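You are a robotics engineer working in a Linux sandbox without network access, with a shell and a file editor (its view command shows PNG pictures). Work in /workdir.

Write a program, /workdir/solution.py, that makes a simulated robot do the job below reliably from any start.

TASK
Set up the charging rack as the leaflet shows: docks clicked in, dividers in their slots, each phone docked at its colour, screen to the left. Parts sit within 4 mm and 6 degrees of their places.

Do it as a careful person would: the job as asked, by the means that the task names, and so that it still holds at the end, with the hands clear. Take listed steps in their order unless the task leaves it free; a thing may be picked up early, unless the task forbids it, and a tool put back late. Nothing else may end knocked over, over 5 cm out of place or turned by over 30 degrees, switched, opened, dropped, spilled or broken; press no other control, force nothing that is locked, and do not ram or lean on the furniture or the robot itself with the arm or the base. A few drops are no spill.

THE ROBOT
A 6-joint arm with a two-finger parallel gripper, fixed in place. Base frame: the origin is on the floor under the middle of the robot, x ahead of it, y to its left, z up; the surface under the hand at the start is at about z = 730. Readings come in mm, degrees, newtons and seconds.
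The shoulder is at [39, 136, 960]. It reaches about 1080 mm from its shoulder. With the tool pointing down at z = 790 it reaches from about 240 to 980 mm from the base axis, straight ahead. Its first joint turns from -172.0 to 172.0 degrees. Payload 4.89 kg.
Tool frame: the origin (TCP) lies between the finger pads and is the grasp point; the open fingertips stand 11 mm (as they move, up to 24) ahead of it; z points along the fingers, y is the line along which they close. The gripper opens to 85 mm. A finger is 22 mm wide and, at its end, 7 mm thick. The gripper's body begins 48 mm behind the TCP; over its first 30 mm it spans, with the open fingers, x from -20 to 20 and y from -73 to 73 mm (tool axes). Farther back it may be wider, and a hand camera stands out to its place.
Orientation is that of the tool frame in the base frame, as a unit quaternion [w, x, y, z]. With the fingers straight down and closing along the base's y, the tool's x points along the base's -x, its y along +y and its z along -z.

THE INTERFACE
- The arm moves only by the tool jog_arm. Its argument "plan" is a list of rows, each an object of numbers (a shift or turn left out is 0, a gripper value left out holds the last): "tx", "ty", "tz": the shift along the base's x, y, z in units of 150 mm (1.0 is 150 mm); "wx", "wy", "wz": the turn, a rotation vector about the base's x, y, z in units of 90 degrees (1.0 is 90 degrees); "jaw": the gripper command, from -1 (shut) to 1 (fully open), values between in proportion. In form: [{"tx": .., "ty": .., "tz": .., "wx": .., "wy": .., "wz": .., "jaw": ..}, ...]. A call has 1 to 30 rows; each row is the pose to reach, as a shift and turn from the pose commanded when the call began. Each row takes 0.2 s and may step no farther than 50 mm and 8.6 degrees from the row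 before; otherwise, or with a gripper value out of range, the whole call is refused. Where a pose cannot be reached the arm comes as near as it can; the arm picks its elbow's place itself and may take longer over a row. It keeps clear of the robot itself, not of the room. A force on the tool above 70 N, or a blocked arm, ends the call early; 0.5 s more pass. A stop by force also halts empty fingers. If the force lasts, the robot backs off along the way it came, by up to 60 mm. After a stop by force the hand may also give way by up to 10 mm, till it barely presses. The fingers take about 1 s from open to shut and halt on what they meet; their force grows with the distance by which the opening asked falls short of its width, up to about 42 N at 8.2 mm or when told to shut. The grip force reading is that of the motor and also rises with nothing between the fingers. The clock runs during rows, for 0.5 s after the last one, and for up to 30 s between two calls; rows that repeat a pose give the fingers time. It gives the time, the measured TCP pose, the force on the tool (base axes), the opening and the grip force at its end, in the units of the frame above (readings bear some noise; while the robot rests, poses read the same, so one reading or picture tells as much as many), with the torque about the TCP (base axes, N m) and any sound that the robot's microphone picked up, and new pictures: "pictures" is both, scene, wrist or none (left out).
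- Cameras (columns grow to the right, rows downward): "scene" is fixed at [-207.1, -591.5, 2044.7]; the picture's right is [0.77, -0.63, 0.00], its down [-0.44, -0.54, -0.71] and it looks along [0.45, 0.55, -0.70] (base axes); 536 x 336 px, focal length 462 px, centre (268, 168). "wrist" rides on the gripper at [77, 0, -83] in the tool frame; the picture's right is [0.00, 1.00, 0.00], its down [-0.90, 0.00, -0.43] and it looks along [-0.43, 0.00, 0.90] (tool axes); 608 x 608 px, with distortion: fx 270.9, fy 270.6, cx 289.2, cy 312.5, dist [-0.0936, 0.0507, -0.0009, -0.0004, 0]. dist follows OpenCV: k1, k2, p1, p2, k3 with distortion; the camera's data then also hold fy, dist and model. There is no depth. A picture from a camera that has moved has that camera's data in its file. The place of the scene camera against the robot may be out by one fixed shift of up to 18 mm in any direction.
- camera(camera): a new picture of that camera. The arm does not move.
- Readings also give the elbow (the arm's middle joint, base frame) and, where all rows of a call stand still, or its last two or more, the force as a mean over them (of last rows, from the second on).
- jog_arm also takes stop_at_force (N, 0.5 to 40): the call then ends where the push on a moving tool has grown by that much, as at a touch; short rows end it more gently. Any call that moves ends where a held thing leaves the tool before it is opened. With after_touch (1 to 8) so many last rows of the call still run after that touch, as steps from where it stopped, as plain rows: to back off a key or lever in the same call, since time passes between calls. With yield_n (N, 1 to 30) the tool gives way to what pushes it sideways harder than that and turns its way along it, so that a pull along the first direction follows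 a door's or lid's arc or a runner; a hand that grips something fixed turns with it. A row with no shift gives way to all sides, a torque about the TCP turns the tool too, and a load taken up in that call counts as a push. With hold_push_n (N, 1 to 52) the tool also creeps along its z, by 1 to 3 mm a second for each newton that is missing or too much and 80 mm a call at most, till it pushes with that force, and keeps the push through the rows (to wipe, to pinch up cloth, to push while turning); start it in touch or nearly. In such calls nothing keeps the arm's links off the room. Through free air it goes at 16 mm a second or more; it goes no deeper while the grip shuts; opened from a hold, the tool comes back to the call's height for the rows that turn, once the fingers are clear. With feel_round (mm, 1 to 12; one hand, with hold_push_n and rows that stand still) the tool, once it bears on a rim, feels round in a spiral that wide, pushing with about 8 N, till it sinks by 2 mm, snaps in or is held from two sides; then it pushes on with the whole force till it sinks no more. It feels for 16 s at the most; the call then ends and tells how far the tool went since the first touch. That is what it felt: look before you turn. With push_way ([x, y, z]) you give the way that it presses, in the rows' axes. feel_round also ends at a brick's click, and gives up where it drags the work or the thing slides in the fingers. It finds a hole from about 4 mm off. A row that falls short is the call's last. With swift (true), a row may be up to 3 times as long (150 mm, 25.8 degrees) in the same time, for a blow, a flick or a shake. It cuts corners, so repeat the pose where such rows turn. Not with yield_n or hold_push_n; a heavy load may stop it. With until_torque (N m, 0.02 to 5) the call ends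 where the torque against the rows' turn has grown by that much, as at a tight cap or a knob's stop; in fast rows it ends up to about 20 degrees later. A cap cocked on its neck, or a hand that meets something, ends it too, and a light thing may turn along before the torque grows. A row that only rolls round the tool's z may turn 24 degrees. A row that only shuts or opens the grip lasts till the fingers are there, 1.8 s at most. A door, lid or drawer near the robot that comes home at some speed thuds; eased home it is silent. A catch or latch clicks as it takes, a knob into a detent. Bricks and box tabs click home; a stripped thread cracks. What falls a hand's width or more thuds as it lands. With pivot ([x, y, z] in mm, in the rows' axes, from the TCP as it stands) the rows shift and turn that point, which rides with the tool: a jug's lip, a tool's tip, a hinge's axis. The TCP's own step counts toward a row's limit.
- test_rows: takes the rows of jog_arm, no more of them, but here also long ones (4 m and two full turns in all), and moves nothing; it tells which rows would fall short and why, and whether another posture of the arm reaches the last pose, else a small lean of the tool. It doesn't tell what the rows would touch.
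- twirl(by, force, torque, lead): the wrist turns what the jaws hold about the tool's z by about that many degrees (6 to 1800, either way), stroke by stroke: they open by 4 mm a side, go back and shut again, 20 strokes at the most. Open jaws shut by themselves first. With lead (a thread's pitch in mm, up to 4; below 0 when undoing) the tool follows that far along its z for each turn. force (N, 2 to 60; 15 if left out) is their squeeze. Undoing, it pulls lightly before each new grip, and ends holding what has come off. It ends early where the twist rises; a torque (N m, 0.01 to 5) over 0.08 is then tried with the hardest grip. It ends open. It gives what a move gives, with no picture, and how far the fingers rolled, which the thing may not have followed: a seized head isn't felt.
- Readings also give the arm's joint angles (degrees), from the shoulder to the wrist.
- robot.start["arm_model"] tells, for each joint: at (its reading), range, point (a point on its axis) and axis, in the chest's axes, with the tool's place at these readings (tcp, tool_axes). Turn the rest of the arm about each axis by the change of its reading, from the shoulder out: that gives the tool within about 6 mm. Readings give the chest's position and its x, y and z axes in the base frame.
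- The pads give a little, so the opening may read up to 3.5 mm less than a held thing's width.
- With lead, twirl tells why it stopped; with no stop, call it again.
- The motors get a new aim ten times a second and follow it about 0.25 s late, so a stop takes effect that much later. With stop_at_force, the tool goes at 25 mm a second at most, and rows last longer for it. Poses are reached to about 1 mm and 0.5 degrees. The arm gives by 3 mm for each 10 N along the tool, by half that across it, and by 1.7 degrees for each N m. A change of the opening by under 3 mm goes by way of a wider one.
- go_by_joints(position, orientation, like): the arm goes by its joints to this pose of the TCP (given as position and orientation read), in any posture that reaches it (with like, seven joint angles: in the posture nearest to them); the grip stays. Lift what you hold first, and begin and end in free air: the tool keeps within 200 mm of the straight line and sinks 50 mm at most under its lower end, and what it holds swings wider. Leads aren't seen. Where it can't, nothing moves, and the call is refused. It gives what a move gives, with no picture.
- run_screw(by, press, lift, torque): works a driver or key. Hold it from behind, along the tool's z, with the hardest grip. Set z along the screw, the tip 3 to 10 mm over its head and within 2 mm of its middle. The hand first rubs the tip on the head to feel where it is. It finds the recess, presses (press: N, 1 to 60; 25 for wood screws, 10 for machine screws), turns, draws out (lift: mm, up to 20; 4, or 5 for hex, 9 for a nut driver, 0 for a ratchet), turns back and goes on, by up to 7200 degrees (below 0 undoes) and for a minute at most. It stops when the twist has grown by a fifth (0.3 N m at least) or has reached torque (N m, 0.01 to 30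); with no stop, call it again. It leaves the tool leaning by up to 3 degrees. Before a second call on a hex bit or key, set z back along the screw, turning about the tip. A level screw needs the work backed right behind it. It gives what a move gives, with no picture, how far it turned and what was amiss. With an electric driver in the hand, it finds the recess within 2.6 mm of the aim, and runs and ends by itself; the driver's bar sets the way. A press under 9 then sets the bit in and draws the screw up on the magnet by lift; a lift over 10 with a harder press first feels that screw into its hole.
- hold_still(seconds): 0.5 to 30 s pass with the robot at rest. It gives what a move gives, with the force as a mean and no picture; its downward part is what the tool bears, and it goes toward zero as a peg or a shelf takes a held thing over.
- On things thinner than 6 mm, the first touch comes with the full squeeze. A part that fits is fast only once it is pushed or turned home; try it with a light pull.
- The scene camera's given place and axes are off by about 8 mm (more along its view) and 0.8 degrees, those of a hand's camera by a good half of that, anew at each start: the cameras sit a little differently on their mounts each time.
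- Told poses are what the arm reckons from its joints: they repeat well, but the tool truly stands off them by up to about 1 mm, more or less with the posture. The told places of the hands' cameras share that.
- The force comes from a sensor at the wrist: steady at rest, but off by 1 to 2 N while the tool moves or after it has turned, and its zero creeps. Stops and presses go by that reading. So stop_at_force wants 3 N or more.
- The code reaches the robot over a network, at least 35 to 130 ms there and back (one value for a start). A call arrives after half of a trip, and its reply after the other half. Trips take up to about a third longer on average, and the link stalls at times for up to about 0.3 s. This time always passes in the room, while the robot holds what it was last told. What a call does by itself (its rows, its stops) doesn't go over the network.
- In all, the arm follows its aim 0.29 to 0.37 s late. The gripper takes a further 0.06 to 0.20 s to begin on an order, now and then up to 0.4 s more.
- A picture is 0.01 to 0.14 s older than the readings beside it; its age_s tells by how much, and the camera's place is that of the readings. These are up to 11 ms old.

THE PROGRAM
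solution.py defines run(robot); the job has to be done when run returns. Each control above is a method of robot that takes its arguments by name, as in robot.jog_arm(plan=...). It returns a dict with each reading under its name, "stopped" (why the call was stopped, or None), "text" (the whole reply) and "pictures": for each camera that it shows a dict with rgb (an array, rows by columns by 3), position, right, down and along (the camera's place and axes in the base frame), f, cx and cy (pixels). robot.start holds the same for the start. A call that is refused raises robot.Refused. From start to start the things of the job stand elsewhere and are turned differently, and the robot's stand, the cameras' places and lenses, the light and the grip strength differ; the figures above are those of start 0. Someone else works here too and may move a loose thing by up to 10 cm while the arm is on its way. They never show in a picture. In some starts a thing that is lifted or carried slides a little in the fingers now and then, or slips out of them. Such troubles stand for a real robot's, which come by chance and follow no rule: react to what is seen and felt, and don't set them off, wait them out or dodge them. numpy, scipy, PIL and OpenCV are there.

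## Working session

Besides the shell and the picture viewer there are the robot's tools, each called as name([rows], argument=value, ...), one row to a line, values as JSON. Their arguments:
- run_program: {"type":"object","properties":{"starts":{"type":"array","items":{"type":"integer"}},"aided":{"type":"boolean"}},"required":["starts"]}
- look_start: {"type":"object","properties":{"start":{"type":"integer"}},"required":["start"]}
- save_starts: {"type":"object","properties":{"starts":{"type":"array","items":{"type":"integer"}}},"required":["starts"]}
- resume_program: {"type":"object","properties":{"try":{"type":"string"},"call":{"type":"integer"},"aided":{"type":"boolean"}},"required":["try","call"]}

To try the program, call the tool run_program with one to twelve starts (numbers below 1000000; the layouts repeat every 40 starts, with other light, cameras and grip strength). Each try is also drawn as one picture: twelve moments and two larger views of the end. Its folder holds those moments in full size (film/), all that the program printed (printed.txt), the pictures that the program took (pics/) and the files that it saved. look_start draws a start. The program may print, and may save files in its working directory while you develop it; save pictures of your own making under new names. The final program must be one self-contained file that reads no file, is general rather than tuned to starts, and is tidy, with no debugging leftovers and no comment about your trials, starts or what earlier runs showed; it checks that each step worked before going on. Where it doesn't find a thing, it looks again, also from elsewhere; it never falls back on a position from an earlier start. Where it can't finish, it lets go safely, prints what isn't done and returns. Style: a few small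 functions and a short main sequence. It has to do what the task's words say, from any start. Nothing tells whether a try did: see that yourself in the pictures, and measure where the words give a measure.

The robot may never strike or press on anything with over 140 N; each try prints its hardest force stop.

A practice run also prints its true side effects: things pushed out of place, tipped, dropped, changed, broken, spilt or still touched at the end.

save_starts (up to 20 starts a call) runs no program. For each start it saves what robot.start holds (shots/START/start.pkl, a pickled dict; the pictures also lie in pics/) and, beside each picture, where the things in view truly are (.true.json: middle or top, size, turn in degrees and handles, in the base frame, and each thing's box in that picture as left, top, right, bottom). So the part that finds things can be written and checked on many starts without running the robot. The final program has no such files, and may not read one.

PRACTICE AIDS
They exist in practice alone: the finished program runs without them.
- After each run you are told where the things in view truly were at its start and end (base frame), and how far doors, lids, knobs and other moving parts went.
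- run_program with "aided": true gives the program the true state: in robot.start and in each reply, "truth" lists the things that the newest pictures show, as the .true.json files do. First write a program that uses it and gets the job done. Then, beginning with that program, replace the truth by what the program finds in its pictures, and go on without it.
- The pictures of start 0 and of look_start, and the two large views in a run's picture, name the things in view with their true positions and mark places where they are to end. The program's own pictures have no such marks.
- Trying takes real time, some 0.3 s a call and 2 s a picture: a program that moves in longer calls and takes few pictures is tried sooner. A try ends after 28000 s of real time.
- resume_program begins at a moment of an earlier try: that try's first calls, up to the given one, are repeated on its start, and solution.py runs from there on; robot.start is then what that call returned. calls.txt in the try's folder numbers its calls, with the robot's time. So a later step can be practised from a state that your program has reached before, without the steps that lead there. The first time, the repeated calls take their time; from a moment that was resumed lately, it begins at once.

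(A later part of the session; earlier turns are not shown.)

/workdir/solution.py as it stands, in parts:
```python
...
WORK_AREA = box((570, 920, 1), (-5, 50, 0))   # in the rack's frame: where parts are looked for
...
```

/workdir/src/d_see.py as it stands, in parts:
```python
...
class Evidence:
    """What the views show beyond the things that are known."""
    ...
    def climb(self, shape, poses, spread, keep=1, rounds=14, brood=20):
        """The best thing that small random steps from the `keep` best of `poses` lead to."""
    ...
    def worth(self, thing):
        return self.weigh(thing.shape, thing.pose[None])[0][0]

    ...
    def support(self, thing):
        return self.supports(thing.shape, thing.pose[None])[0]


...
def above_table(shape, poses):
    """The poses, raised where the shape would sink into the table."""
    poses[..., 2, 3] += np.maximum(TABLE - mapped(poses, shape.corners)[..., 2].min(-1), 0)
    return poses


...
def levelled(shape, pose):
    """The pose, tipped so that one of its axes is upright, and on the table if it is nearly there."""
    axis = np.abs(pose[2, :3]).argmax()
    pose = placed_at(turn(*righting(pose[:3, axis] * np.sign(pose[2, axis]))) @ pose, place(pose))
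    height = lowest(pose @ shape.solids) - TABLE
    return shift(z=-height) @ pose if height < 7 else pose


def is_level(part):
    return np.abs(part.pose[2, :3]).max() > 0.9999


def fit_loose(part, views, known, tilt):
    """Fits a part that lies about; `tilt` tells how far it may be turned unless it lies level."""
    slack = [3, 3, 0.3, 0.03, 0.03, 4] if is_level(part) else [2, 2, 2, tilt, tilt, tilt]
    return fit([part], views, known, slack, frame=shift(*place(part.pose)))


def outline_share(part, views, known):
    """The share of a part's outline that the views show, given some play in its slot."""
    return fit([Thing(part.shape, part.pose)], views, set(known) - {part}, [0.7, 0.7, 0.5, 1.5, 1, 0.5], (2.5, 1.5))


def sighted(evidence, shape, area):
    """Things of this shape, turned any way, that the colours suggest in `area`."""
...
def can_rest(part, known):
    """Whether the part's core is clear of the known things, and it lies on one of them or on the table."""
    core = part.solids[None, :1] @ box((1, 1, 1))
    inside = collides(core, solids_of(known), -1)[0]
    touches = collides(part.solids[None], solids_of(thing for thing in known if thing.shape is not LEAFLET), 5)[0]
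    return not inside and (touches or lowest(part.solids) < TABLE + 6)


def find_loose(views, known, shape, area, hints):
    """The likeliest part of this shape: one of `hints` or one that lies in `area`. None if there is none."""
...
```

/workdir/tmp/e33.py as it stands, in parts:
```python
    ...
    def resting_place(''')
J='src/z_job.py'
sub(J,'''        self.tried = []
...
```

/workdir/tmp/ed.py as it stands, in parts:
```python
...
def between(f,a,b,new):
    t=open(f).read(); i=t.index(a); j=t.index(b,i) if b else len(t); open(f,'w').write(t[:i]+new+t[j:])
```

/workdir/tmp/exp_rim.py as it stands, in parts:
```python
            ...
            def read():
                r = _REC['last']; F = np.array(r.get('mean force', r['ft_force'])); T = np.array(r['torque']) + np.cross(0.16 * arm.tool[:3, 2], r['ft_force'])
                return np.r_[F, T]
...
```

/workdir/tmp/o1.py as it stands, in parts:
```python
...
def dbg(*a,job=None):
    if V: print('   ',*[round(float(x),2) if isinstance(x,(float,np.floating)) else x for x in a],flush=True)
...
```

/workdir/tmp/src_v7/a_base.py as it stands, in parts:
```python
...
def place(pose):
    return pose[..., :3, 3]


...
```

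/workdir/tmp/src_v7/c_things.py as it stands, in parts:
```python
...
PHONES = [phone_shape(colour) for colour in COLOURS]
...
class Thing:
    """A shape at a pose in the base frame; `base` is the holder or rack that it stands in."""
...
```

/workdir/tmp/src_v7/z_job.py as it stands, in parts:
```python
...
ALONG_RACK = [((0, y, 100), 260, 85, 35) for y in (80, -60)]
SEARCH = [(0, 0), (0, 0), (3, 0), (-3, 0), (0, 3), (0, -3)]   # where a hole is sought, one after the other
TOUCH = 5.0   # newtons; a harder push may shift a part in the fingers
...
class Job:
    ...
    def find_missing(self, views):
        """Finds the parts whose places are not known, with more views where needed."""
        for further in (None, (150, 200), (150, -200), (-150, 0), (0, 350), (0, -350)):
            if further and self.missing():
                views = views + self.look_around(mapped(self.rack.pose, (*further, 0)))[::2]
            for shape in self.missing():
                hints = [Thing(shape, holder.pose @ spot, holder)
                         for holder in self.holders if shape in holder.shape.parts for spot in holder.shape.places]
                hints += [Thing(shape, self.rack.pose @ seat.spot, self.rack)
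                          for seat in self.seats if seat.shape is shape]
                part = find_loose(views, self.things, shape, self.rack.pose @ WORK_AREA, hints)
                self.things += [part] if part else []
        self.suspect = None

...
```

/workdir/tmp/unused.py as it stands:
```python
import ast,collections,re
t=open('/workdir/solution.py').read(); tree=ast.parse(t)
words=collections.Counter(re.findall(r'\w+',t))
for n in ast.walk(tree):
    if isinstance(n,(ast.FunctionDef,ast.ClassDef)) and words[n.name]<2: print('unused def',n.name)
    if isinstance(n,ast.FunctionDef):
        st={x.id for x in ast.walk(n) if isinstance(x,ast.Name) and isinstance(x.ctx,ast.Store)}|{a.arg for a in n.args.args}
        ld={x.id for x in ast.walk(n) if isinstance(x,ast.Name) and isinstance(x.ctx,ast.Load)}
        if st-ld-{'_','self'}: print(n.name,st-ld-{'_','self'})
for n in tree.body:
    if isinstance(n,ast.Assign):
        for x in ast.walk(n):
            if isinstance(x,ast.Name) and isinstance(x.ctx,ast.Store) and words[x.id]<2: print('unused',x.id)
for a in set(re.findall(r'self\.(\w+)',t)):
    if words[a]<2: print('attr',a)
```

```bash
cd /workdir && cat > tmp/e9.py <<'E'
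from tmp.ed import *
f='src/d_see.py'
between(f,'def find_loose(','    if best and shape in PHONES','''def find_loose(views, known, shape, area, hints, least=100):
    """The likeliest part of this shape: one of `hints` or one that lies in `area`.
    None if there is none with `least` pixels in its favour."""
    evidence, merits, shares = Evidence(views, known), {}, {}

    def judge(part):
        """Notes the part's merit and tells whether it is beyond doubt."""
        if evidence.support(part) < (0.1 if part.base else 0.35):
            return False
        shares[part] = outline_share(part, views, known) if part.base else fit_loose(part, views, known, 6)
        merits[part] = shares[part] * evidence.worth(part) * (1.3 if part.base else 1.15 if is_level(part) else 1)
        dbg('candidate', place(part.pose), shares[part], evidence.support(part), evidence.worth(part), can_rest(part, known))
        return shares[part] * evidence.support(part) > 0.55 and evidence.worth(part) > 1200 and can_rest(part, known)

    certain = any(map(judge, itertools.chain(hints, sighted(evidence, shape, area))))
    # A pose in which the part cannot rest may still be right once it is flipped.
    ranked = sorted(merits, key=merits.get, reverse=True)
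    resting = [part for part in ranked if can_rest(part, known)]
    leaders = dict.fromkeys(ranked[:1] + resting[:1 if certain else 2])
    for pose in (part.pose @ flip for part in leaders if not part.base for flip in shape.flips):
        free = evidence.climb(shape, above_table(shape, np.array([pose] * 3)), (3, 3, 2, 8, 8, 8), 3)
        judge(Thing(shape, levelled(shape, free.pose)))
        judge(free)
    likely = [part for part in merits if shares[part] > 0.35 and merits[part] > least and can_rest(part, known)]
    best = max(likely, key=merits.get, default=None)
    dbg('loose', shape.name, best and merits[best], np.sort(list(merits.values()))[::-1][:6].round())
''')
E
./py tmp/e9.py && sed -n '/^def find_loose/,/^def find_leaflets/p' src/d_see.py && (V=1 ./py tmp/o1.py 027_start367 > tmp/o367.txt 2>&1 & V=1 ./py tmp/o1.py 027_start387 > tmp/o387.txt 2>&1; wait) ; grep -hv "^    \(rack\|calib\|holder\|stock\)" tmp/o367.txt tmp/o387.txt
```

```text
def find_loose(views, known, shape, area, hints, least=100):
    """The likeliest part of this shape: one of `hints` or one that lies in `area`.
    None if there is none with `least` pixels in its favour."""
    evidence, merits, shares = Evidence(views, known), {}, {}

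    def judge(part):
        """Notes the part's merit and tells whether it is beyond doubt."""
        if evidence.support(part) < (0.1 if part.base else 0.35):
            return False
        shares[part] = outline_share(part, views, known) if part.base else fit_loose(part, views, known, 6)
        merits[part] = shares[part] * evidence.worth(part) * (1.3 if part.base else 1.15 if is_level(part) else 1)
        dbg('candidate', place(part.pose), shares[part], evidence.support(part), evidence.worth(part), can_rest(part, known))
        return shares[part] * evidence.support(part) > 0.55 and evidence.worth(part) > 1200 and can_rest(part, known)

    certain = any(map(judge, itertools.chain(hints, sighted(evidence, shape, area))))
    # A pose in which the part cannot rest may still be right once it is flipped.
    ranked = sorted(merits, key=merits.get, reverse=True)
    resting = [part for part in ranked if can_rest(part, known)]
    leaders = dict.fromkeys(ranked[:1] + resting[:1 if certain else 2])
    for pose in (part.pose @ flip for part in leaders if not part.base for flip in shape.flips):
        free = evidence.climb(shape, above_table(shape, np.array([pose] * 3)), (3, 3, 2, 8, 8, 8), 3)
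        judge(Thing(shape, levelled(shape, free.pose)))
        judge(free)
    likely = [part for part in merits if shares[part] > 0.35 and merits[part] > least and can_rest(part, known)]
    best = max(likely, key=merits.get, default=None)
    dbg('loose', shape.name, best and merits[best], np.sort(list(merits.values()))[::-1][:6].round())
    if best and shape in PHONES and not best.base:
        dbg('flips', facings(views, known, best))
        best.pose = best.pose @ shape.flips[facings(views, known, best).argmax()]
    return best


def find_leaflets(views, known, around):
027_start367 leaflets [[817.0, 240.0, 730.0, -1.0, 28.0, 3.0], [1034.0, 663.0, 730.0, -0.0, 28.0, 0.0], [820.0, -250.0, 730.0, 2.0, 28.0, -6.0]]
    candidate [744.68 475.98 751.23] 0.82 0.96 3988.19 False
    candidate [745.99  68.08 752.75] 0.96 0.94 1882.33 True
    candidate [744.68 475.91 751.72] 0.8 0.94 3990.07 False
    candidate [744.69 475.99 751.23] 0.82 0.96 3987.15 False
    candidate [743.1  473.49 753.19] 0.5 0.63 2999.73 False
    candidate [744.45 475.32 752.36] 0.56 0.74 3301.49 False
    candidate [744.37 475.71 751.31] 0.88 0.92 3935.51 True
    candidate [744.71 476.13 750.88] 0.91 0.96 4001.58 True
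    candidate [745.13 476.58 752.12] 0.35 0.69 2961.16 False
    candidate [744.87 475.8  751.3 ] 0.6 0.76 3303.04 False
    candidate [743.48  68.12 751.48] 0.52 0.68 1446.02 True
    candidate [746.05  68.05 752.63] 0.96 0.94 1877.1 True
    candidate [747.29  69.94 751.78] 0.32 0.48 1208.61 True
    candidate [748.37  69.67 753.37] 0.48 0.55 1320.9 True
    candidate [744.69  68.62 754.14] 0.44 0.73 1617.11 True
    candidate [746.04  67.81 753.  ] 0.84 0.94 1869.1 True
    candidate [747.53  70.07 752.32] 0.4 0.45 1120.94 True
    candidate [746.1   67.69 752.56] 0.38 0.57 1332.9 True
    loose dock 3964.05 [3964. 3676. 3622. 3264. 3257. 1986.]
   dock [744.37 475.71 751.31   0.    -0.   -33.41]
    candidate [745.94  68.13 752.8 ] 0.96 0.94 1886.03 True
    candidate [743.49  68.08 751.48] 0.52 0.68 1444.61 True
    candidate [746.06  68.02 752.63] 0.96 0.94 1876.78 True
    candidate [748.51  69.75 749.63] 0.42 0.47 1131.33 True
    candidate [749.23  69.41 750.78] 0.45 0.53 1223.44 True
    candidate [744.73  68.55 753.97] 0.44 0.73 1627.48 True
    candidate [746.05  67.81 752.98] 0.85 0.94 1865.65 True
    candidate [747.54  69.93 751.08] 0.33 0.48 1201.32 True
    candidate [748.59  69.57 753.06] 0.48 0.55 1317.38 True
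    loose dock 1811.29 [1811. 1802. 1587.  858.  818.  634.]
   dock [745.94  68.13 752.8   19.93  11.36 -51.61]
027_start387 leaflets [[825.0, 372.0, 730.0, -0.0, 28.0, 0.0], [824.0, -144.0, 730.0, 1.0, 28.0, -6.0], [1032.0, 766.0, 730.0, -0.0, 28.0, 0.0]]
    candidate [685.4  209.12 750.82] 0.82 0.97 2994.27 False
    candidate [609.44 593.9  750.03] 0.96 0.96 3474.44 True
    candidate [609.3  593.62 751.2 ] 0.94 0.96 3519.21 True
    candidate [609.43 593.9  750.03] 0.96 0.96 3473.71 True
    candidate [609.42 596.97 749.21] 0.4 0.63 2656.25 False
    candidate [610.   595.15 747.62] 0.44 0.66 2684.33 True
    candidate [609.36 593.83 751.3 ] 0.79 0.96 3521.72 False
    candidate [609.43 593.89 750.35] 0.82 0.96 3474.31 False
    candidate [609.33 594.26 752.39] 0.38 0.55 2265.64 False
    candidate [609.47 592.83 752.15] 0.52 0.61 2546.43 False
    loose dock 3791.94 [3792. 3322. 3322. 3180. 2844. 2467.]
   dock [ 609.3   593.62  751.2     0.      0.   -178.87]
    candidate [685.4  209.12 750.82] 0.82 0.97 2994.27 False
    candidate [828.95   7.49 750.66] 0.43 0.69 627.14 True
    candidate [581.64 519.21 739.12] 0.46 0.69 514.61 False
    candidate [859.09 168.75 763.93] 0.53 0.55 273.33 True
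    candidate [888.48 583.58 764.11] 0.23 0.63 285.22 True
    candidate [613.2  476.88 740.61] 0.69 -0.96 -2545.53 False
    candidate [596.64 730.52 764.41] 0.19 0.33 140.63 True
    candidate [685.55 209.1  750.75] 0.82 0.97 3040.18 False
    candidate [685.6  208.93 750.22] 0.82 0.97 2981.35 False
    candidate [686.83 208.95 752.5 ] 0.41 0.67 2359.89 False
    candidate [685.26 209.66 751.34] 0.67 0.86 2703.41 False
    candidate [684.98 209.36 751.34] 0.9 0.97 3060.84 True
    candidate [685.54 209.   750.41] 0.95 0.97 3026.84 True
    candidate [682.19 209.36 752.55] 0.48 0.6 2123.12 False
    candidate [685.32 209.57 751.16] 0.63 0.85 2665.9 False
    candidate [828.11   7.45 749.63] 0.26 0.55 528.01 False
    candidate [829.     7.55 750.5 ] 0.44 0.69 628.94 True
    candidate [828.17   7.91 751.45] 0.43 0.63 517.54 False
    candidate [828.15   8.92 752.16] 0.41 0.63 539.36 True
    candidate [829.19   7.62 750.08] 0.42 0.57 456.99 False
    candidate [829.04   8.32 750.62] 0.44 0.53 448.8 True
    candidate [826.41   8.58 753.92] 0.34 0.44 433.94 True
    candidate [859.85 168.99 763.06] 0.56 0.56 254.87 True
    candidate [857.87 170.79 764.97] 0.53 0.4 212.94 True
    candidate [862.13 167.34 766.82] 0.43 -0.06 -37.65 True
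    candidate [858.75 170.66 765.88] 0.53 0.54 246.68 True
    loose dock 3174.87 [3175. 2862. 2850. 2467. 2448. 1802.]
   dock [684.98 209.36 751.34  -0.    -0.    83.41]
```

```bash
cd /workdir && (V=1 timeout 550 ./py tmp/l1.py 014_start201:25 014_start206:25 014_start219:25 014_start242:25:316:393 > tmp/r1.txt 2>&1 & V=1 timeout 550 ./py tmp/l1.py 014_start250:25:319 014_start277:25 012_start179:75:110 > tmp/r2.txt 2>&1; wait); grep -h "loose\|=>\|Error" tmp/r1.txt tmp/r2.txt | sed 's/candidate.*//'
```

```text
    loose dock 2859.22 [2859. 2824. 2484. 2447. 2119. 1183.]
   => dock [620.7 435.3 746.8] lean 0 err [0.3 1.7 0.2] 0 5s
    loose dock 2851.79 [2852. 2569. 2562. 2378. 2124. 2009.]
   => dock [860.7 622.6 738.9] lean 90 err [ 0.3 -1.6  0.1] 90 5s
    loose dock 2423.97 [2424. 2290. 2230. 2220. 2075. 1995.]
   => dock [882.3  99.1 738.9] lean 90 5s
    loose dock 2850.1 [2850. 2837. 2469. 2123. 2106.  697.]
   => dock [881.9 445.8 747. ] lean 0 err [ 0.1 -0.8  0. ] 0 5s
    loose dock 2242.02 [2242. 2234. 2218. 1082. 1078. 1077.]
   => dock [821.3 404.3 747.9] lean 23 err [-0.3 -1.3  0.1] 24 5s
    loose dock 1596.67 [1597. 1594. 1485.  746.  698.  498.]
   => dock [849.9  79.5 747.2] lean 22 5s
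    loose divider 16912.82 [16913. 16719. 14895.  7358.  6482.]
   => divider [500.8 242.6 732.7] lean 91 err [ 0.2 -1.6 -0.7] 90 3s
    loose divider 4699.45 [4699. 4598. 4597. 2552. 2466. 1006.]
   => divider [500.9 270.3 760.8] lean 0 err [ 0.1 -1.3  0.2] 180 11s
    loose dock 2810.03 [2810. 2632. 2609. 2552. 2214. 1399.]
   => dock [793.8 165.7 747.1] lean 0 5s
    loose dock 1859.72 [1860. 1810. 1653. 1432. 1323. 1307.]
   => dock [750.3 537.9 741. ] lean 93 err [ 0.7  1.1 -2. ] 90 5s
    loose divider 4109.98 [4110. 4107. 3966. 1925. 1808.  950.]
   => divider [500.1 317.7 759.9] lean 1 err [-0.1  0.3  1.1] 0 17s
    loose dock 2050.15 [2050. 1856. 1811. 1744. 1741. 1713.]
   => dock [896.3 576.6 738.9] lean 90 err [0.7 0.4 0.1] 90 5s
    loose dock 3322.52 [3323. 2866. 2860. 2858. 2445. 1315.]
   => dock [788.2 583.4 746.9] lean 0 err [0.8 0.6 0.1] 0 5s
    loose dock 2177.53 [2178. 2175. 2165. 1751. 1661.  699.]
   => dock [844.8 232.2 746.4] lean 0 5s
    loose dock 6328.62 [6329. 6176. 5852. 4726. 4330. 3798.]
   => dock [536.8 268.  740.3] lean 95 9s
    loose dock 6179.87 [6180. 5631. 5578. 5180. 4169. 3439.]
   => dock [515.1 276.7 739. ] lean 90 13s
```

```bash
cd /workdir && grep -h "loose" runs/0{15,16,17,18,19,20,21,22,23,24}_*/printed.txt 2>/dev/null | cut -c1-90 | awk '{$1=$1};1' | sort | uniq | head -70
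```

```text
(no output)
```

```bash
cd /workdir && cat > tmp/e10.py <<'E'
from tmp.ed import *
f='src/z_job.py'
sub(f,'''SEARCH = [''','''FURTHER = [(150, 200), (150, -200), (-150, 0), (0, 350), (0, -350)]   # where missing parts are looked for
SEARCH = [''')
sub(f,'''        for further in (None, (150, 200), (150, -200), (-150, 0), (0, 350), (0, -350)):
''','''        for further in (None, *FURTHER):
            least = 100 if further == FURTHER[-1] else 600   # a faint likeness counts only when no view is left
''')
sub(f,"self.rack.pose @ WORK_AREA, hints)","self.rack.pose @ WORK_AREA, hints, least)")
E
./py tmp/e10.py && sed -i 's/def find_loose(views, known, shape, area, hints, least=100):/def find_loose(views, known, shape, area, hints, least):/' src/d_see.py && python build.py final && python tmp/unused.py; grep -n "dbg\|truth" solution.py; awk 'length>120' solution.py; diff tmp/final_v7.py solution.py; python -c "import ast;ast.parse(open('solution.py').read())"; cp solution.py tmp/final_v8.py; rm -rf tmp/src_v8; cp -r src tmp/src_v8
```

```text
1484 lines
unused def run
angles {'x', 'y'}
848,849c848,850
< def find_loose(views, known, shape, area, hints):
<     """The likeliest part of this shape: one of `hints` or one that lies in `area`. None if there is none."""
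---
> def find_loose(views, known, shape, area, hints, least):
>     """The likeliest part of this shape: one of `hints` or one that lies in `area`.
>     None if there is none with `least` pixels in its favour."""
857,858d857
<         if not can_rest(part, known):
<             return False
860c859
<         return shares[part] * evidence.support(part) > 0.55 and evidence.worth(part) > 1200
---
>         return shares[part] * evidence.support(part) > 0.55 and evidence.worth(part) > 1200 and can_rest(part, known)
863c862,865
<     leaders = sorted(merits, key=merits.get, reverse=True)[:1 if certain else 2]
---
>     # A pose in which the part cannot rest may still be right once it is flipped.
>     ranked = sorted(merits, key=merits.get, reverse=True)
>     resting = [part for part in ranked if can_rest(part, known)]
>     leaders = dict.fromkeys(ranked[:1] + resting[:1 if certain else 2])
868c870,871
<     best = max((part for part in merits if shares[part] > 0.35 and merits[part] > 100), key=merits.get, default=None)
---
>     likely = [part for part in merits if shares[part] > 0.35 and merits[part] > least and can_rest(part, known)]
>     best = max(likely, key=merits.get, default=None)
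1091a1095
> FURTHER = [(150, 200), (150, -200), (-150, 0), (0, 350), (0, -350)]   # where missing parts are looked for
1186c1190,1191
<         for further in (None, (150, 200), (150, -200), (-150, 0), (0, 350), (0, -350)):
---
>         for further in (None, *FURTHER):
>             least = 100 if further == FURTHER[-1] else 600   # a faint likeness counts only when no view is left
1194c1199
<                 part = find_loose(views, self.things, shape, self.rack.pose @ WORK_AREA, hints)
---
>                 part = find_loose(views, self.things, shape, self.rack.pose @ WORK_AREA, hints, least)
```

run_program(starts=[407,427,400,412,415,416,418,420,422,424,425,428])

```text
start 407: the program ran to its end; ended at 1147 s after 413 calls; force stops 0; side effects: none; picture: runs/028_start407/film.png
truly, at the start (base frame, mm): black divider middle [490.0, -29.0, 766.0], turned 2.0 degrees; black divider middle [522.0, -28.0, 766.0], turned 2.0 degrees; black divider middle [554.0, -27.0, 766.0], turned 2.0 degrees; black divider middle [586.0, -27.0, 766.0], turned 2.0 degrees; black divider middle [618.0, -26.0, 766.0], turned 2.0 degrees; black divider middle [650.0, -25.0, 766.0], turned 2.0 degrees; black divider middle [681.0, -24.0, 766.0], turned 2.0 degrees; small red phone middle [693.0, 570.0, 796.0], turned 6.0 degrees; small blue phone middle [568.0, 557.0, 796.0], turned 6.0 degrees; small green phone middle [776.0, 580.0, 796.0], turned 6.0 degrees; small yellow phone middle [609.0, 561.0, 796.0], turned 6.0 degrees; small white phone middle [735.0, 575.0, 796.0], turned 6.0 degrees; small purple phone middle [651.0, 566.0, 796.0], turned 6.0 degrees; white dock middle [744.0, 477.0, 747.0], turned 57.0 degrees; white dock middle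 [710.0, 306.0, 756.0], turned -86.0 degrees; white dock middle [714.0, 256.0, 756.0], turned -86.0 degrees
truly, at the end (base frame, mm): black divider middle [580.0, 119.0, 770.0], turned 90.0 degrees; black divider middle [580.0, 169.0, 770.0], turned 90.0 degrees; black divider middle [580.0, 221.0, 770.0], turned 90.0 degrees; black divider middle [580.0, 269.0, 770.0], turned 90.0 degrees; black divider middle [580.0, 319.0, 770.0], turned 90.0 degrees; black divider middle [580.0, 370.0, 770.0], turned 90.0 degrees; black divider middle [580.0, 419.0, 770.0], turned 90.0 degrees; small red phone middle [580.0, 395.0, 820.0], turned -90.0 degrees; small blue phone middle [580.0, 345.0, 820.0], turned -90.0 degrees; small green phone middle [580.0, 295.0, 820.0], turned -90.0 degrees; small yellow phone middle [580.0, 245.0, 820.0], turned -90.0 degrees; small white phone middle [580.0, 195.0, 820.0], turned -90.0 degrees; small purple phone middle [580.0, 145.0, 820.0], turned -90.0 degrees; white dock middle [580.0, 395.0, 759.0], turned 90.0 degrees; white dock middle [580.0, 295.0, 759.0], turned -90.0 degrees; white dock middle [580.0, 245.0, 759.0], turned -90.0 degrees
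The rack is set up.

start 427: the program ran to its end; ended at 1112 s after 410 calls; force stops 0; side effects: none; picture: runs/028_start427/film.png
truly, at the start (base frame, mm): black divider middle [559.0, 85.0, 766.0], turned 8.0 degrees; black divider middle [590.0, 90.0, 766.0], turned 8.0 degrees; black divider middle [622.0, 94.0, 766.0], turned 8.0 degrees; black divider middle [654.0, 98.0, 766.0], turned 8.0 degrees; black divider middle [685.0, 103.0, 766.0], turned 8.0 degrees; black divider middle [717.0, 107.0, 766.0], turned 8.0 degrees; black divider middle [749.0, 112.0, 766.0], turned 8.0 degrees; small red phone middle [593.0, 693.0, 796.0], turned 9.0 degrees; small blue phone middle [468.0, 674.0, 796.0], turned 9.0 degrees; small green phone middle [676.0, 705.0, 796.0], turned 9.0 degrees; small yellow phone middle [510.0, 680.0, 796.0], turned 9.0 degrees; small white phone middle [634.0, 699.0, 796.0], turned 9.0 degrees; small purple phone middle [551.0, 686.0, 796.0], turned 9.0 degrees; white dock middle [609.0, 593.0, 747.0], turned 91.0 degrees; white dock middle [704.0, 424.0, 756.0], turned -73.0 degrees; white dock middle [719.0, 377.0, 756.0], turned -73.0 degrees
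truly, at the end (base frame, mm): black divider middle [580.0, 220.0, 770.0], turned 90.0 degrees; black divider middle [580.0, 270.0, 770.0], turned 90.0 degrees; black divider middle [580.0, 320.0, 770.0], turned 90.0 degrees; black divider middle [580.0, 369.0, 770.0], turned 90.0 degrees; black divider middle [580.0, 420.0, 770.0], turned 90.0 degrees; black divider middle [580.0, 470.0, 770.0], turned 90.0 degrees; black divider middle [580.0, 520.0, 770.0], turned 90.0 degrees; small red phone middle [580.0, 495.0, 820.0], turned -90.0 degrees; small blue phone middle [580.0, 445.0, 820.0], turned -90.0 degrees; small green phone middle [580.0, 395.0, 820.0], turned -90.0 degrees; small yellow phone middle [580.0, 345.0, 820.0], turned -90.0 degrees; small white phone middle [580.0, 295.0, 820.0], turned -90.0 degrees; small purple phone middle [580.0, 245.0, 820.0], turned -90.0 degrees; white dock middle [580.0, 495.0, 759.0], turned 90.0 degrees; white dock middle [580.0, 395.0, 759.0], turned -90.0 degrees; white dock middle [580.0, 345.0, 759.0], turned -90.0 degrees
The rack is set up.

start 400: the program ran to its end; ended at 1132 s after 417 calls; force stops 0; side effects: none; picture: runs/028_start400/film.png
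truly, at the start (base frame, mm): black divider middle [496.0, 24.0, 766.0], turned -4.0 degrees; black divider middle [528.0, 21.0, 766.0], turned -4.0 degrees; black divider middle [560.0, 19.0, 766.0], turned -4.0 degrees; black divider middle [592.0, 17.0, 766.0], turned -4.0 degrees; black divider middle [624.0, 14.0, 766.0], turned -4.0 degrees; black divider middle [656.0, 12.0, 766.0], turned -4.0 degrees; black divider middle [688.0, 10.0, 766.0], turned -4.0 degrees; small red phone middle [612.0, 573.0, 796.0], turned -3.0 degrees; small blue phone middle [486.0, 580.0, 796.0], turned -3.0 degrees; small green phone middle [696.0, 569.0, 796.0], turned -3.0 degrees; small yellow phone middle [528.0, 578.0, 796.0], turned -3.0 degrees; small white phone middle [654.0, 571.0, 796.0], turned -3.0 degrees; small purple phone middle [570.0, 576.0, 796.0], turned -3.0 degrees; white dock middle [611.0, 490.0, 747.0], turned -75.0 degrees; white dock middle [713.0, 348.0, 756.0], turned -89.0 degrees; white dock middle [714.0, 298.0, 756.0], turned -89.0 degrees
truly, at the end (base frame, mm): black divider middle [580.0, 420.0, 770.0], turned 90.0 degrees; black divider middle [580.0, 369.0, 770.0], turned 90.0 degrees; black divider middle [580.0, 321.0, 770.0], turned 90.0 degrees; black divider middle [580.0, 271.0, 770.0], turned 90.0 degrees; black divider middle [580.0, 221.0, 770.0], turned 90.0 degrees; black divider middle [580.0, 171.0, 770.0], turned 90.0 degrees; black divider middle [580.0, 121.0, 770.0], turned 90.0 degrees; small red phone middle [580.0, 395.0, 820.0], turned -90.0 degrees; small blue phone middle [580.0, 345.0, 820.0], turned -90.0 degrees; small green phone middle [580.0, 295.0, 820.0], turned -90.0 degrees; small yellow phone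 middle [580.0, 245.0, 820.0], turned -90.0 degrees; small white phone middle [580.0, 195.0, 820.0], turned -90.0 degrees; small purple phone middle [580.0, 145.0, 820.0], turned -90.0 degrees; white dock middle [580.0, 395.0, 759.0], turned -90.0 degrees; white dock middle [580.0, 295.0, 759.0], turned -90.0 degrees; white dock middle [580.0, 245.0, 759.0], turned -90.0 degrees
The rack is set up.

start 412: the program ran to its end; ended at 1162 s after 414 calls; force stops 0; side effects: none; picture: runs/028_start412/film.png
truly, at the start (base frame, mm): black divider middle [525.0, 100.0, 766.0], turned -12.0 degrees; black divider middle [556.0, 94.0, 766.0], turned -12.0 degrees; black divider middle [587.0, 87.0, 766.0], turned -12.0 degrees; black divider middle [619.0, 81.0, 766.0], turned -12.0 degrees; black divider middle [650.0, 75.0, 766.0], turned -12.0 degrees; black divider middle [681.0, 68.0, 766.0], turned -12.0 degrees; black divider middle [713.0, 62.0, 766.0], turned -12.0 degrees; small red phone middle [627.0, 658.0, 796.0], turned 17.0 degrees; small blue phone middle [506.0, 620.0, 796.0], turned 17.0 degrees; small green phone middle [707.0, 683.0, 796.0], turned 17.0 degrees; small yellow phone middle [546.0, 633.0, 796.0], turned 17.0 degrees; small white phone middle [667.0, 670.0, 796.0], turned 17.0 degrees; small purple phone middle [587.0, 645.0, 796.0], turned 17.0 degrees; white dock middle [682.0, 537.0, 747.0], turned 101.0 degrees; white dock middle [682.0, 438.0, 756.0], turned -87.0 degrees; white dock middle [685.0, 388.0, 756.0], turned -87.0 degrees
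truly, at the end (base frame, mm): black divider middle [580.0, 519.0, 770.0], turned 90.0 degrees; black divider middle [580.0, 470.0, 770.0], turned 90.0 degrees; black divider middle [580.0, 420.0, 770.0], turned 90.0 degrees; black divider middle [580.0, 369.0, 770.0], turned 90.0 degrees; black divider middle [580.0, 321.0, 770.0], turned 90.0 degrees; black divider middle [580.0, 270.0, 770.0], turned 90.0 degrees; black divider middle [580.0, 219.0, 770.0], turned 90.0 degrees; small red phone middle [580.0, 495.0, 820.0], turned -90.0 degrees; small blue phone middle [580.0, 445.0, 820.0], turned -90.0 degrees; small green phone middle [580.0, 395.0, 820.0], turned -90.0 degrees; small yellow phone middle [580.0, 345.0, 820.0], turned -90.0 degrees; small white phone middle [580.0, 295.0, 820.0], turned -90.0 degrees; small purple phone middle [580.0, 245.0, 820.0], turned -90.0 degrees; white dock middle [580.0, 495.0, 759.0], turned 90.0 degrees; white dock middle [580.0, 395.0, 759.0], turned -90.0 degrees; white dock middle [580.0, 345.0, 759.0], turned -90.0 degrees
The rack is set up.

start 415: the program ran to its end; ended at 1105 s after 417 calls; force stops 0; side effects: none; picture: runs/028_start415/film.png
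truly, at the start (base frame, mm): black divider middle [475.0, 66.0, 766.0], turned 29.0 degrees; black divider middle [503.0, 81.0, 766.0], turned 29.0 degrees; black divider middle [531.0, 97.0, 766.0], turned 29.0 degrees; black divider middle [559.0, 112.0, 766.0], turned 29.0 degrees; black divider middle [587.0, 127.0, 766.0], turned 29.0 degrees; black divider middle [615.0, 143.0, 766.0], turned 29.0 degrees; black divider middle [643.0, 158.0, 766.0], turned 29.0 degrees; small red phone middle [660.0, 661.0, 796.0], turned 0.0 degrees; small blue phone middle [534.0, 662.0, 796.0], turned 0.0 degrees; small green phone middle [744.0, 661.0, 796.0], turned 0.0 degrees; small yellow phone middle [576.0, 662.0, 796.0], turned 0.0 degrees; small white phone middle [702.0, 661.0, 796.0], turned 0.0 degrees; small purple phone middle [618.0, 661.0, 796.0], turned 0.0 degrees; white dock middle [725.0, 558.0, 747.0], turned -45.0 degrees; white dock middle [742.0, 408.0, 756.0], turned -82.0 degrees; white dock middle [749.0, 358.0, 756.0], turned -82.0 degrees
truly, at the end (base frame, mm): black divider middle [580.0, 220.0, 770.0], turned 90.0 degrees; black divider middle [580.0, 270.0, 770.0], turned 90.0 degrees; black divider middle [580.0, 320.0, 770.0], turned 90.0 degrees; black divider middle [580.0, 370.0, 770.0], turned 90.0 degrees; black divider middle [580.0, 421.0, 770.0], turned 90.0 degrees; black divider middle [580.0, 469.0, 770.0], turned 90.0 degrees; black divider middle [580.0, 519.0, 770.0], turned 90.0 degrees; small red phone middle [580.0, 495.0, 820.0], turned -90.0 degrees; small blue phone middle [580.0, 445.0, 820.0], turned -91.0 degrees; small green phone middle [580.0, 395.0, 820.0], turned -90.0 degrees; small yellow phone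 middle [580.0, 345.0, 820.0], turned -90.0 degrees; small white phone middle [580.0, 295.0, 820.0], turned -90.0 degrees; small purple phone middle [580.0, 245.0, 820.0], turned -90.0 degrees; white dock middle [580.0, 495.0, 759.0], turned -90.0 degrees; white dock middle [580.0, 445.0, 759.0], turned -91.0 degrees; white dock middle [580.0, 395.0, 759.0], turned -91.0 degrees
The rack is set up.

start 416: the program ran to its end; ended at 1083 s after 410 calls; force stops 0; side effects: none; picture: runs/028_start416/film.png
truly, at the start (base frame, mm): black divider middle [663.0, -49.0, 766.0], turned 1.0 degrees; black divider middle [695.0, -48.0, 766.0], turned 1.0 degrees; black divider middle [727.0, -47.0, 766.0], turned 1.0 degrees; black divider middle [759.0, -46.0, 766.0], turned 1.0 degrees; black divider middle [791.0, -46.0, 766.0], turned 1.0 degrees; black divider middle [823.0, -45.0, 766.0], turned 1.0 degrees; black divider middle [855.0, -44.0, 766.0], turned 1.0 degrees; small red phone middle [768.0, 553.0, 796.0], turned -9.0 degrees; small blue phone middle [643.0, 573.0, 796.0], turned -9.0 degrees; small green phone middle [851.0, 540.0, 796.0], turned -9.0 degrees; small yellow phone middle [685.0, 567.0, 796.0], turned -9.0 degrees; small white phone middle [809.0, 547.0, 796.0], turned -9.0 degrees; small purple phone middle [726.0, 560.0, 796.0], turned -9.0 degrees; white dock middle [753.0, 463.0, 756.0], turned -80.0 degrees; white dock middle [762.0, 414.0, 756.0], turned -80.0 degrees; white dock middle [771.0, 365.0, 756.0], turned -80.0 degrees
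truly, at the end (base frame, mm): black divider middle [680.0, 120.0, 770.0], turned 90.0 degrees; black divider middle [680.0, 171.0, 770.0], turned 90.0 degrees; black divider middle [680.0, 220.0, 770.0], turned 90.0 degrees; black divider middle [680.0, 271.0, 770.0], turned 90.0 degrees; black divider middle [680.0, 320.0, 770.0], turned 90.0 degrees; black divider middle [680.0, 371.0, 770.0], turned 90.0 degrees; black divider middle [680.0, 420.0, 770.0], turned 90.0 degrees; small red phone middle [680.0, 395.0, 820.0], turned -90.0 degrees; small blue phone middle [680.0, 345.0, 820.0], turned -90.0 degrees; small green phone middle [680.0, 295.0, 820.0], turned -90.0 degrees; small yellow phone middle [680.0, 245.0, 820.0], turned -90.0 degrees; small white phone middle [680.0, 195.0, 820.0], turned -90.0 degrees; small purple phone middle [680.0, 145.0, 820.0], turned -90.0 degrees; white dock middle [680.0, 395.0, 759.0], turned -90.0 degrees; white dock middle [680.0, 345.0, 759.0], turned -90.0 degrees; white dock middle [680.0, 295.0, 759.0], turned -90.0 degrees
The rack is set up.

start 418: the program ran to its end; ended at 1187 s after 422 calls; force stops 0; side effects: none; picture: runs/028_start418/film.png
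truly, at the start (base frame, mm): black divider middle [584.0, 53.0, 766.0], turned -5.0 degrees; black divider middle [616.0, 51.0, 766.0], turned -5.0 degrees; black divider middle [648.0, 48.0, 766.0], turned -5.0 degrees; black divider middle [680.0, 45.0, 766.0], turned -5.0 degrees; black divider middle [712.0, 42.0, 766.0], turned -5.0 degrees; black divider middle [743.0, 40.0, 766.0], turned -5.0 degrees; black divider middle [775.0, 37.0, 766.0], turned -5.0 degrees; small red phone middle [677.0, 648.0, 796.0], turned -22.0 degrees; small blue phone middle [561.0, 696.0, 796.0], turned -22.0 degrees; small green phone middle [755.0, 617.0, 796.0], turned -22.0 degrees; small yellow phone middle [599.0, 680.0, 796.0], turned -22.0 degrees; small white phone middle [716.0, 632.0, 796.0], turned -22.0 degrees; small purple phone middle [638.0, 664.0, 796.0], turned -22.0 degrees; white dock middle [741.0, 556.0, 739.0], turned -91.0 degrees; white dock middle [760.0, 445.0, 756.0], turned -90.0 degrees; white dock middle [760.0, 395.0, 756.0], turned -90.0 degrees
truly, at the end (base frame, mm): black divider middle [630.0, 519.0, 770.0], turned 90.0 degrees; black divider middle [630.0, 471.0, 770.0], turned 90.0 degrees; black divider middle [630.0, 421.0, 770.0], turned 90.0 degrees; black divider middle [630.0, 370.0, 770.0], turned 90.0 degrees; black divider middle [630.0, 320.0, 770.0], turned 90.0 degrees; black divider middle [630.0, 271.0, 770.0], turned 90.0 degrees; black divider middle [630.0, 220.0, 770.0], turned 90.0 degrees; small red phone middle [630.0, 495.0, 820.0], turned -90.0 degrees; small blue phone middle [630.0, 445.0, 820.0], turned -90.0 degrees; small green phone middle [630.0, 395.0, 820.0], turned -90.0 degrees; small yellow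 phone middle [630.0, 345.0, 820.0], turned -90.0 degrees; small white phone middle [630.0, 295.0, 820.0], turned -90.0 degrees; small purple phone middle [630.0, 245.0, 820.0], turned -90.0 degrees; white dock middle [630.0, 495.0, 759.0], turned -90.0 degrees; white dock middle [630.0, 395.0, 759.0], turned -90.0 degrees; white dock middle [630.0, 345.0, 759.0], turned -90.0 degrees
The rack is set up.

start 420: the program ran to its end; ended at 1103 s after 413 calls; force stops 0; side effects: none; picture: runs/028_start420/film.png
truly, at the start (base frame, mm): black divider middle [729.0, -43.0, 766.0], turned -24.0 degrees; black divider middle [759.0, -56.0, 766.0], turned -24.0 degrees; black divider middle [788.0, -68.0, 766.0], turned -24.0 degrees; black divider middle [817.0, -81.0, 766.0], turned -24.0 degrees; black divider middle [847.0, -94.0, 766.0], turned -24.0 degrees; black divider middle [876.0, -107.0, 766.0], turned -24.0 degrees; black divider middle [905.0, -120.0, 766.0], turned -24.0 degrees; small red phone middle [769.0, 521.0, 796.0], turned -13.0 degrees; small blue phone middle [646.0, 549.0, 796.0], turned -13.0 degrees; small green phone middle [851.0, 502.0, 796.0], turned -13.0 degrees; small yellow phone middle [687.0, 540.0, 796.0], turned -13.0 degrees; small white phone middle [810.0, 511.0, 796.0], turned -13.0 degrees; small purple phone middle [728.0, 530.0, 796.0], turned -13.0 degrees; white dock middle [859.0, 362.0, 750.0], turned 25.0 degrees; white dock middle [848.0, 282.0, 756.0], turned -94.0 degrees; white dock middle [844.0, 232.0, 756.0], turned -94.0 degrees
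truly, at the end (base frame, mm): black divider middle [730.0, 369.0, 770.0], turned 90.0 degrees; black divider middle [730.0, 319.0, 770.0], turned 90.0 degrees; black divider middle [730.0, 269.0, 770.0], turned 90.0 degrees; black divider middle [730.0, 219.0, 770.0], turned 90.0 degrees; black divider middle [730.0, 169.0, 770.0], turned 90.0 degrees; black divider middle [730.0, 119.0, 770.0], turned 90.0 degrees; black divider middle [730.0, 70.0, 770.0], turned 90.0 degrees; small red phone middle [730.0, 345.0, 820.0], turned -90.0 degrees; small blue phone middle [730.0, 295.0, 820.0], turned -90.0 degrees; small green phone middle [730.0, 245.0, 820.0], turned -90.0 degrees; small yellow phone middle [730.0, 195.0, 820.0], turned -90.0 degrees; small white phone middle [730.0, 145.0, 820.0], turned -90.0 degrees; small purple phone middle [730.0, 95.0, 820.0], turned -90.0 degrees; white dock middle [730.0, 345.0, 759.0], turned 90.0 degrees; white dock middle [730.0, 295.0, 759.0], turned -90.0 degrees; white dock middle [730.0, 245.0, 759.0], turned -90.0 degrees
The rack is set up.

start 422: the program ran to its end; ended at 1419 s after 498 calls; force stops 0; side effects: none; picture: runs/028_start422/film.png
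truly, at the start (base frame, mm): black divider middle [667.0, -45.0, 766.0], turned 13.0 degrees; black divider middle [698.0, -37.0, 766.0], turned 13.0 degrees; black divider middle [729.0, -30.0, 766.0], turned 13.0 degrees; black divider middle [760.0, -23.0, 766.0], turned 13.0 degrees; black divider middle [792.0, -15.0, 766.0], turned 13.0 degrees; black divider middle [823.0, -8.0, 766.0], turned 13.0 degrees; black divider middle [854.0, -1.0, 766.0], turned 13.0 degrees; small red phone middle [801.0, 555.0, 796.0], turned 3.0 degrees; small blue phone middle [675.0, 548.0, 796.0], turned 3.0 degrees; small green phone middle [885.0, 559.0, 796.0], turned 3.0 degrees; small yellow phone middle [717.0, 550.0, 796.0], turned 3.0 degrees; small white phone middle [843.0, 557.0, 796.0], turned 3.0 degrees; small purple phone middle [759.0, 553.0, 796.0], turned 3.0 degrees; white dock middle [831.0, 480.0, 747.0], turned 77.0 degrees; white dock middle [791.0, 354.0, 756.0], turned -86.0 degrees; white dock middle [794.0, 304.0, 756.0], turned -86.0 degrees
truly, at the end (base frame, mm): black divider middle [680.0, 120.0, 770.0], turned 90.0 degrees; black divider middle [680.0, 171.0, 770.0], turned 90.0 degrees; black divider middle [680.0, 220.0, 770.0], turned 90.0 degrees; black divider middle [680.0, 270.0, 770.0], turned 90.0 degrees; black divider middle [680.0, 320.0, 770.0], turned 90.0 degrees; black divider middle [680.0, 371.0, 770.0], turned 90.0 degrees; black divider middle [680.0, 419.0, 770.0], turned 90.0 degrees; small red phone middle [680.0, 395.0, 820.0], turned -90.0 degrees; small blue phone middle [680.0, 345.0, 820.0], turned -90.0 degrees; small green phone middle [680.0, 295.0, 820.0], turned -90.0 degrees; small yellow phone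 middle [680.0, 245.0, 820.0], turned -90.0 degrees; small white phone middle [680.0, 195.0, 820.0], turned -90.0 degrees; small purple phone middle [680.0, 145.0, 820.0], turned -90.0 degrees; white dock middle [680.0, 395.0, 759.0], turned 90.0 degrees; white dock middle [680.0, 295.0, 759.0], turned -90.0 degrees; white dock middle [680.0, 245.0, 759.0], turned -89.0 degrees
Looking again: the dock has moved
Looking again: the dock has moved
Looking again: the dock has moved
Looking again: the dock has moved
The rack is set up.

start 424: the program ran to its end; ended at 1114 s after 414 calls; force stops 0; side effects: none; picture: runs/028_start424/film.png
truly, at the start (base frame, mm): black divider middle [577.0, 40.0, 766.0], turned 25.0 degrees; black divider middle [606.0, 54.0, 766.0], turned 25.0 degrees; black divider middle [635.0, 67.0, 766.0], turned 25.0 degrees; black divider middle [664.0, 81.0, 766.0], turned 25.0 degrees; black divider middle [693.0, 94.0, 766.0], turned 25.0 degrees; black divider middle [722.0, 108.0, 766.0], turned 25.0 degrees; black divider middle [751.0, 121.0, 766.0], turned 25.0 degrees; small red phone middle [604.0, 701.0, 796.0], turned 31.0 degrees; small blue phone middle [496.0, 636.0, 796.0], turned 31.0 degrees; small green phone middle [676.0, 745.0, 796.0], turned 31.0 degrees; small yellow phone middle [532.0, 657.0, 796.0], turned 31.0 degrees; small white phone middle [640.0, 723.0, 796.0], turned 31.0 degrees; small purple phone middle [568.0, 679.0, 796.0], turned 31.0 degrees; white dock middle [729.0, 541.0, 748.0], turned -32.0 degrees; white dock middle [717.0, 453.0, 756.0], turned -84.0 degrees; white dock middle [722.0, 403.0, 756.0], turned -84.0 degrees
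truly, at the end (base frame, mm): black divider middle [580.0, 221.0, 770.0], turned 90.0 degrees; black divider middle [580.0, 270.0, 770.0], turned 90.0 degrees; black divider middle [580.0, 319.0, 770.0], turned 90.0 degrees; black divider middle [580.0, 369.0, 770.0], turned 90.0 degrees; black divider middle [580.0, 420.0, 770.0], turned 90.0 degrees; black divider middle [580.0, 469.0, 770.0], turned 90.0 degrees; black divider middle [580.0, 519.0, 770.0], turned 90.0 degrees; small red phone middle [580.0, 495.0, 820.0], turned -90.0 degrees; small blue phone middle [580.0, 445.0, 820.0], turned -90.0 degrees; small green phone middle [580.0, 395.0, 820.0], turned -90.0 degrees; small yellow phone middle [580.0, 345.0, 820.0], turned -90.0 degrees; small white phone middle [580.0, 295.0, 820.0], turned -90.0 degrees; small purple phone middle [580.0, 245.0, 820.0], turned -90.0 degrees; white dock middle [580.0, 495.0, 759.0], turned -90.0 degrees; white dock middle [580.0, 445.0, 759.0], turned -90.0 degrees; white dock middle [580.0, 395.0, 759.0], turned -90.0 degrees
The rack is set up.

start 425: the program ran to its end; ended at 1180 s after 428 calls; force stops 0; side effects: none; picture: runs/028_start425/film.png
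truly, at the start (base frame, mm): black divider middle [660.0, 39.0, 766.0], turned -10.0 degrees; black divider middle [691.0, 33.0, 766.0], turned -10.0 degrees; black divider middle [723.0, 28.0, 766.0], turned -10.0 degrees; black divider middle [754.0, 22.0, 766.0], turned -10.0 degrees; black divider middle [786.0, 17.0, 766.0], turned -10.0 degrees; black divider middle [817.0, 12.0, 766.0], turned -10.0 degrees; black divider middle [849.0, 6.0, 766.0], turned -10.0 degrees; small red phone middle [675.0, 651.0, 796.0], turned 31.0 degrees; small blue phone middle [567.0, 587.0, 796.0], turned 31.0 degrees; small green phone middle [747.0, 694.0, 796.0], turned 31.0 degrees; small yellow phone middle [603.0, 608.0, 796.0], turned 31.0 degrees; small white phone middle [711.0, 673.0, 796.0], turned 31.0 degrees; small purple phone middle [639.0, 630.0, 796.0], turned 31.0 degrees; white dock middle [829.0, 525.0, 739.0], turned 73.0 degrees; white dock middle [807.0, 433.0, 756.0], turned -90.0 degrees; white dock middle [807.0, 383.0, 756.0], turned -90.0 degrees
truly, at the end (base frame, mm): black divider middle [680.0, 471.0, 770.0], turned 90.0 degrees; black divider middle [680.0, 420.0, 770.0], turned 90.0 degrees; black divider middle [680.0, 369.0, 770.0], turned 90.0 degrees; black divider middle [680.0, 320.0, 770.0], turned 90.0 degrees; black divider middle [680.0, 270.0, 770.0], turned 90.0 degrees; black divider middle [680.0, 219.0, 770.0], turned 90.0 degrees; black divider middle [680.0, 170.0, 770.0], turned 90.0 degrees; small red phone middle [680.0, 445.0, 820.0], turned -90.0 degrees; small blue phone middle [680.0, 395.0, 820.0], turned -90.0 degrees; small green phone middle [680.0, 345.0, 820.0], turned -90.0 degrees; small yellow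 phone middle [680.0, 295.0, 820.0], turned -90.0 degrees; small white phone middle [680.0, 245.0, 820.0], turned -90.0 degrees; small purple phone middle [680.0, 195.0, 820.0], turned -90.0 degrees; white dock middle [680.0, 445.0, 759.0], turned 90.0 degrees; white dock middle [680.0, 345.0, 759.0], turned -90.0 degrees; white dock middle [680.0, 295.0, 759.0], turned -90.0 degrees
The rack is set up.

start 428: the program ran to its end; ended at 1143 s after 411 calls; force stops 0; side effects: none; picture: runs/028_start428/film.png
truly, at the start (base frame, mm): black divider middle [559.0, 82.0, 766.0], turned 6.0 degrees; black divider middle [591.0, 85.0, 766.0], turned 6.0 degrees; black divider middle [622.0, 89.0, 766.0], turned 6.0 degrees; black divider middle [654.0, 92.0, 766.0], turned 6.0 degrees; black divider middle [686.0, 96.0, 766.0], turned 6.0 degrees; black divider middle [718.0, 99.0, 766.0], turned 6.0 degrees; black divider middle [750.0, 103.0, 766.0], turned 6.0 degrees; small red phone middle [688.0, 573.0, 796.0], turned -11.0 degrees; small blue phone middle [564.0, 597.0, 796.0], turned -11.0 degrees; small green phone middle [771.0, 558.0, 796.0], turned -11.0 degrees; small yellow phone middle [606.0, 589.0, 796.0], turned -11.0 degrees; small white phone middle [730.0, 566.0, 796.0], turned -11.0 degrees; small purple phone middle [647.0, 581.0, 796.0], turned -11.0 degrees; white dock middle [758.0, 480.0, 747.0], turned 103.0 degrees; white dock middle [719.0, 379.0, 756.0], turned -88.0 degrees; white dock middle [721.0, 329.0, 756.0], turned -88.0 degrees
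truly, at the end (base frame, mm): black divider middle [630.0, 170.0, 770.0], turned 90.0 degrees; black divider middle [630.0, 220.0, 770.0], turned 90.0 degrees; black divider middle [630.0, 270.0, 770.0], turned 90.0 degrees; black divider middle [630.0, 320.0, 770.0], turned 90.0 degrees; black divider middle [630.0, 370.0, 770.0], turned 90.0 degrees; black divider middle [630.0, 421.0, 770.0], turned 90.0 degrees; black divider middle [630.0, 470.0, 770.0], turned 90.0 degrees; small red phone middle [630.0, 445.0, 820.0], turned -90.0 degrees; small blue phone middle [630.0, 395.0, 820.0], turned -90.0 degrees; small green phone middle [630.0, 345.0, 820.0], turned -90.0 degrees; small yellow phone middle [630.0, 295.0, 820.0], turned -90.0 degrees; small white phone middle [630.0, 245.0, 820.0], turned -90.0 degrees; small purple phone middle [630.0, 195.0, 820.0], turned -90.0 degrees; white dock middle [630.0, 445.0, 759.0], turned 90.0 degrees; white dock middle [630.0, 395.0, 759.0], turned -90.0 degrees; white dock middle [630.0, 345.0, 759.0], turned -90.0 degrees
The rack is set up.
```

```bash
cd /workdir && cmp solution.py tmp/final_v8.py && echo same && ls runs/028_start422 runs/028_start422/film && ls runs/028_start422/pics | wc -l && grep -n "camera" runs/028_start422/calls.txt | head -80 | cut -c1-60 | awk '{printf "%s ", $1" "$2}'; ls tmp | grep -i "end\|mont"
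```

```text
same
runs/028_start422:
calls.txt
film
film.png
pics
printed.txt
solution.py

runs/028_start422/film:
00_0s.png
01_50s.png
02_108s.png
03_180s.png
04_237s.png
05_341s.png
06_441s.png
07_607s.png
08_753s.png
09_1037s.png
10_1218s.png
11_1419s.png
182
3:3 3.7 5:5 8.2 7:7 12.2 9:9 17.0 11:11 21.7 13:13 26.5 15:15 29.8 17:17 35.9 19:19 40.0 21:21 42.6 23:23 45.6 25:25 49.9 27:27 68.4 30:30 101.7 32:32 107.8 34:34 111.8 36:36 114.5 38:38 117.5 40:40 121.7 42:42 129.5 44:44 133.6 46:46 136.8 48:48 140.8 51:51 173.9 53:53 180.1 55:55 184.2 57:57 186.9 59:59 189.8 61:61 194.0 63:63 202.5 65:65 206.7 67:67 209.3 69:69 213.2 72:72 243.5 74:74 250.0 76:76 254.0 78:78 256.9 80:80 259.9 82:82 264.1 84:84 272.2 86:86 276.5 88:88 279.7 90:90 283.7 93:93 310.7 95:95 316.9 97:97 320.8 99:99 323.4 101:101 326.3 103:103 330.3 105:105 337.2 107:107 341.4 109:109 343.9 111:111 348.0 114:114 378.7 132:132 427.2 150:150 472.8 168:168 517.2 186:186 562.0 204:204 606.6 222:222 651.5 224:224 655.6 226:226 658.4 228:228 661.5 230:230 665.8 233:233 681.7 251:251 732.2 269:269 782.8 287:287 832.3 305:305 881.1 323:323 930.3 342:342 982.5 361:361 1030.3 363:363 1034.4 365:365 1037.2 367:367 1040.2 369:369 1044.5 372:372 1053.5 391:391 1124.3 409:409 1174.3 428:428 1230.0 ends.png
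```

```bash
cd /workdir && ls runs/028_start422/pics | grep wrist.png | head -60 | tr '\n' ' '; sed -n 24,32p runs/028_start422/calls.txt | cut -c1-200; python - <<'E'
import cv2,glob,numpy as np
F=sorted(glob.glob('runs/028_start422/pics/*_wrist.png'))[1:]
print(len(F))
ims=[cv2.resize(cv2.imread(F[k]),(456,456),interpolation=cv2.INTER_AREA) for k in (13,23,33,43,53,54)]
cv2.imwrite('tmp/m422.png',np.vstack([np.hstack(ims[:3]),np.hstack(ims[3:])]))
E
```

```text
000_wrist.png 003_wrist.png 006_wrist.png 008_wrist.png 011_wrist.png 013_wrist.png 016_wrist.png 018_wrist.png 021_wrist.png 023_wrist.png 026_wrist.png 028_wrist.png 031_wrist.png 034_wrist.png 039_wrist.png 042_wrist.png 044_wrist.png 047_wrist.png 049_wrist.png 052_wrist.png 055_wrist.png 057_wrist.png 060_wrist.png 062_wrist.png 066_wrist.png 069_wrist.png 071_wrist.png 073_wrist.png 076_wrist.png 078_wrist.png 081_wrist.png 083_wrist.png 085_wrist.png 088_wrist.png 092_wrist.png 095_wrist.png 097_wrist.png 099_wrist.png 101_wrist.png 104_wrist.png 106_wrist.png 108_wrist.png 111_wrist.png 113_wrist.png 117_wrist.png 119_wrist.png 122_wrist.png 124_wrist.png 126_wrist.png 128_wrist.png 130_wrist.png 133_wrist.png 135_wrist.png 137_wrist.png 141_wrist.png 161_wrist.png 181_wrist.png 201_wrist.png 220_wrist.png 240_wrist.png 24 49.8 s jog_arm
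25 49.9 s camera
26 68.4 s jog_arm
27 68.4 s camera
28 96.4 s jog_arm
29 101.7 s jog_arm
30 101.7 s camera
31 107.8 s jog_arm
32 107.8 s camera
89
```

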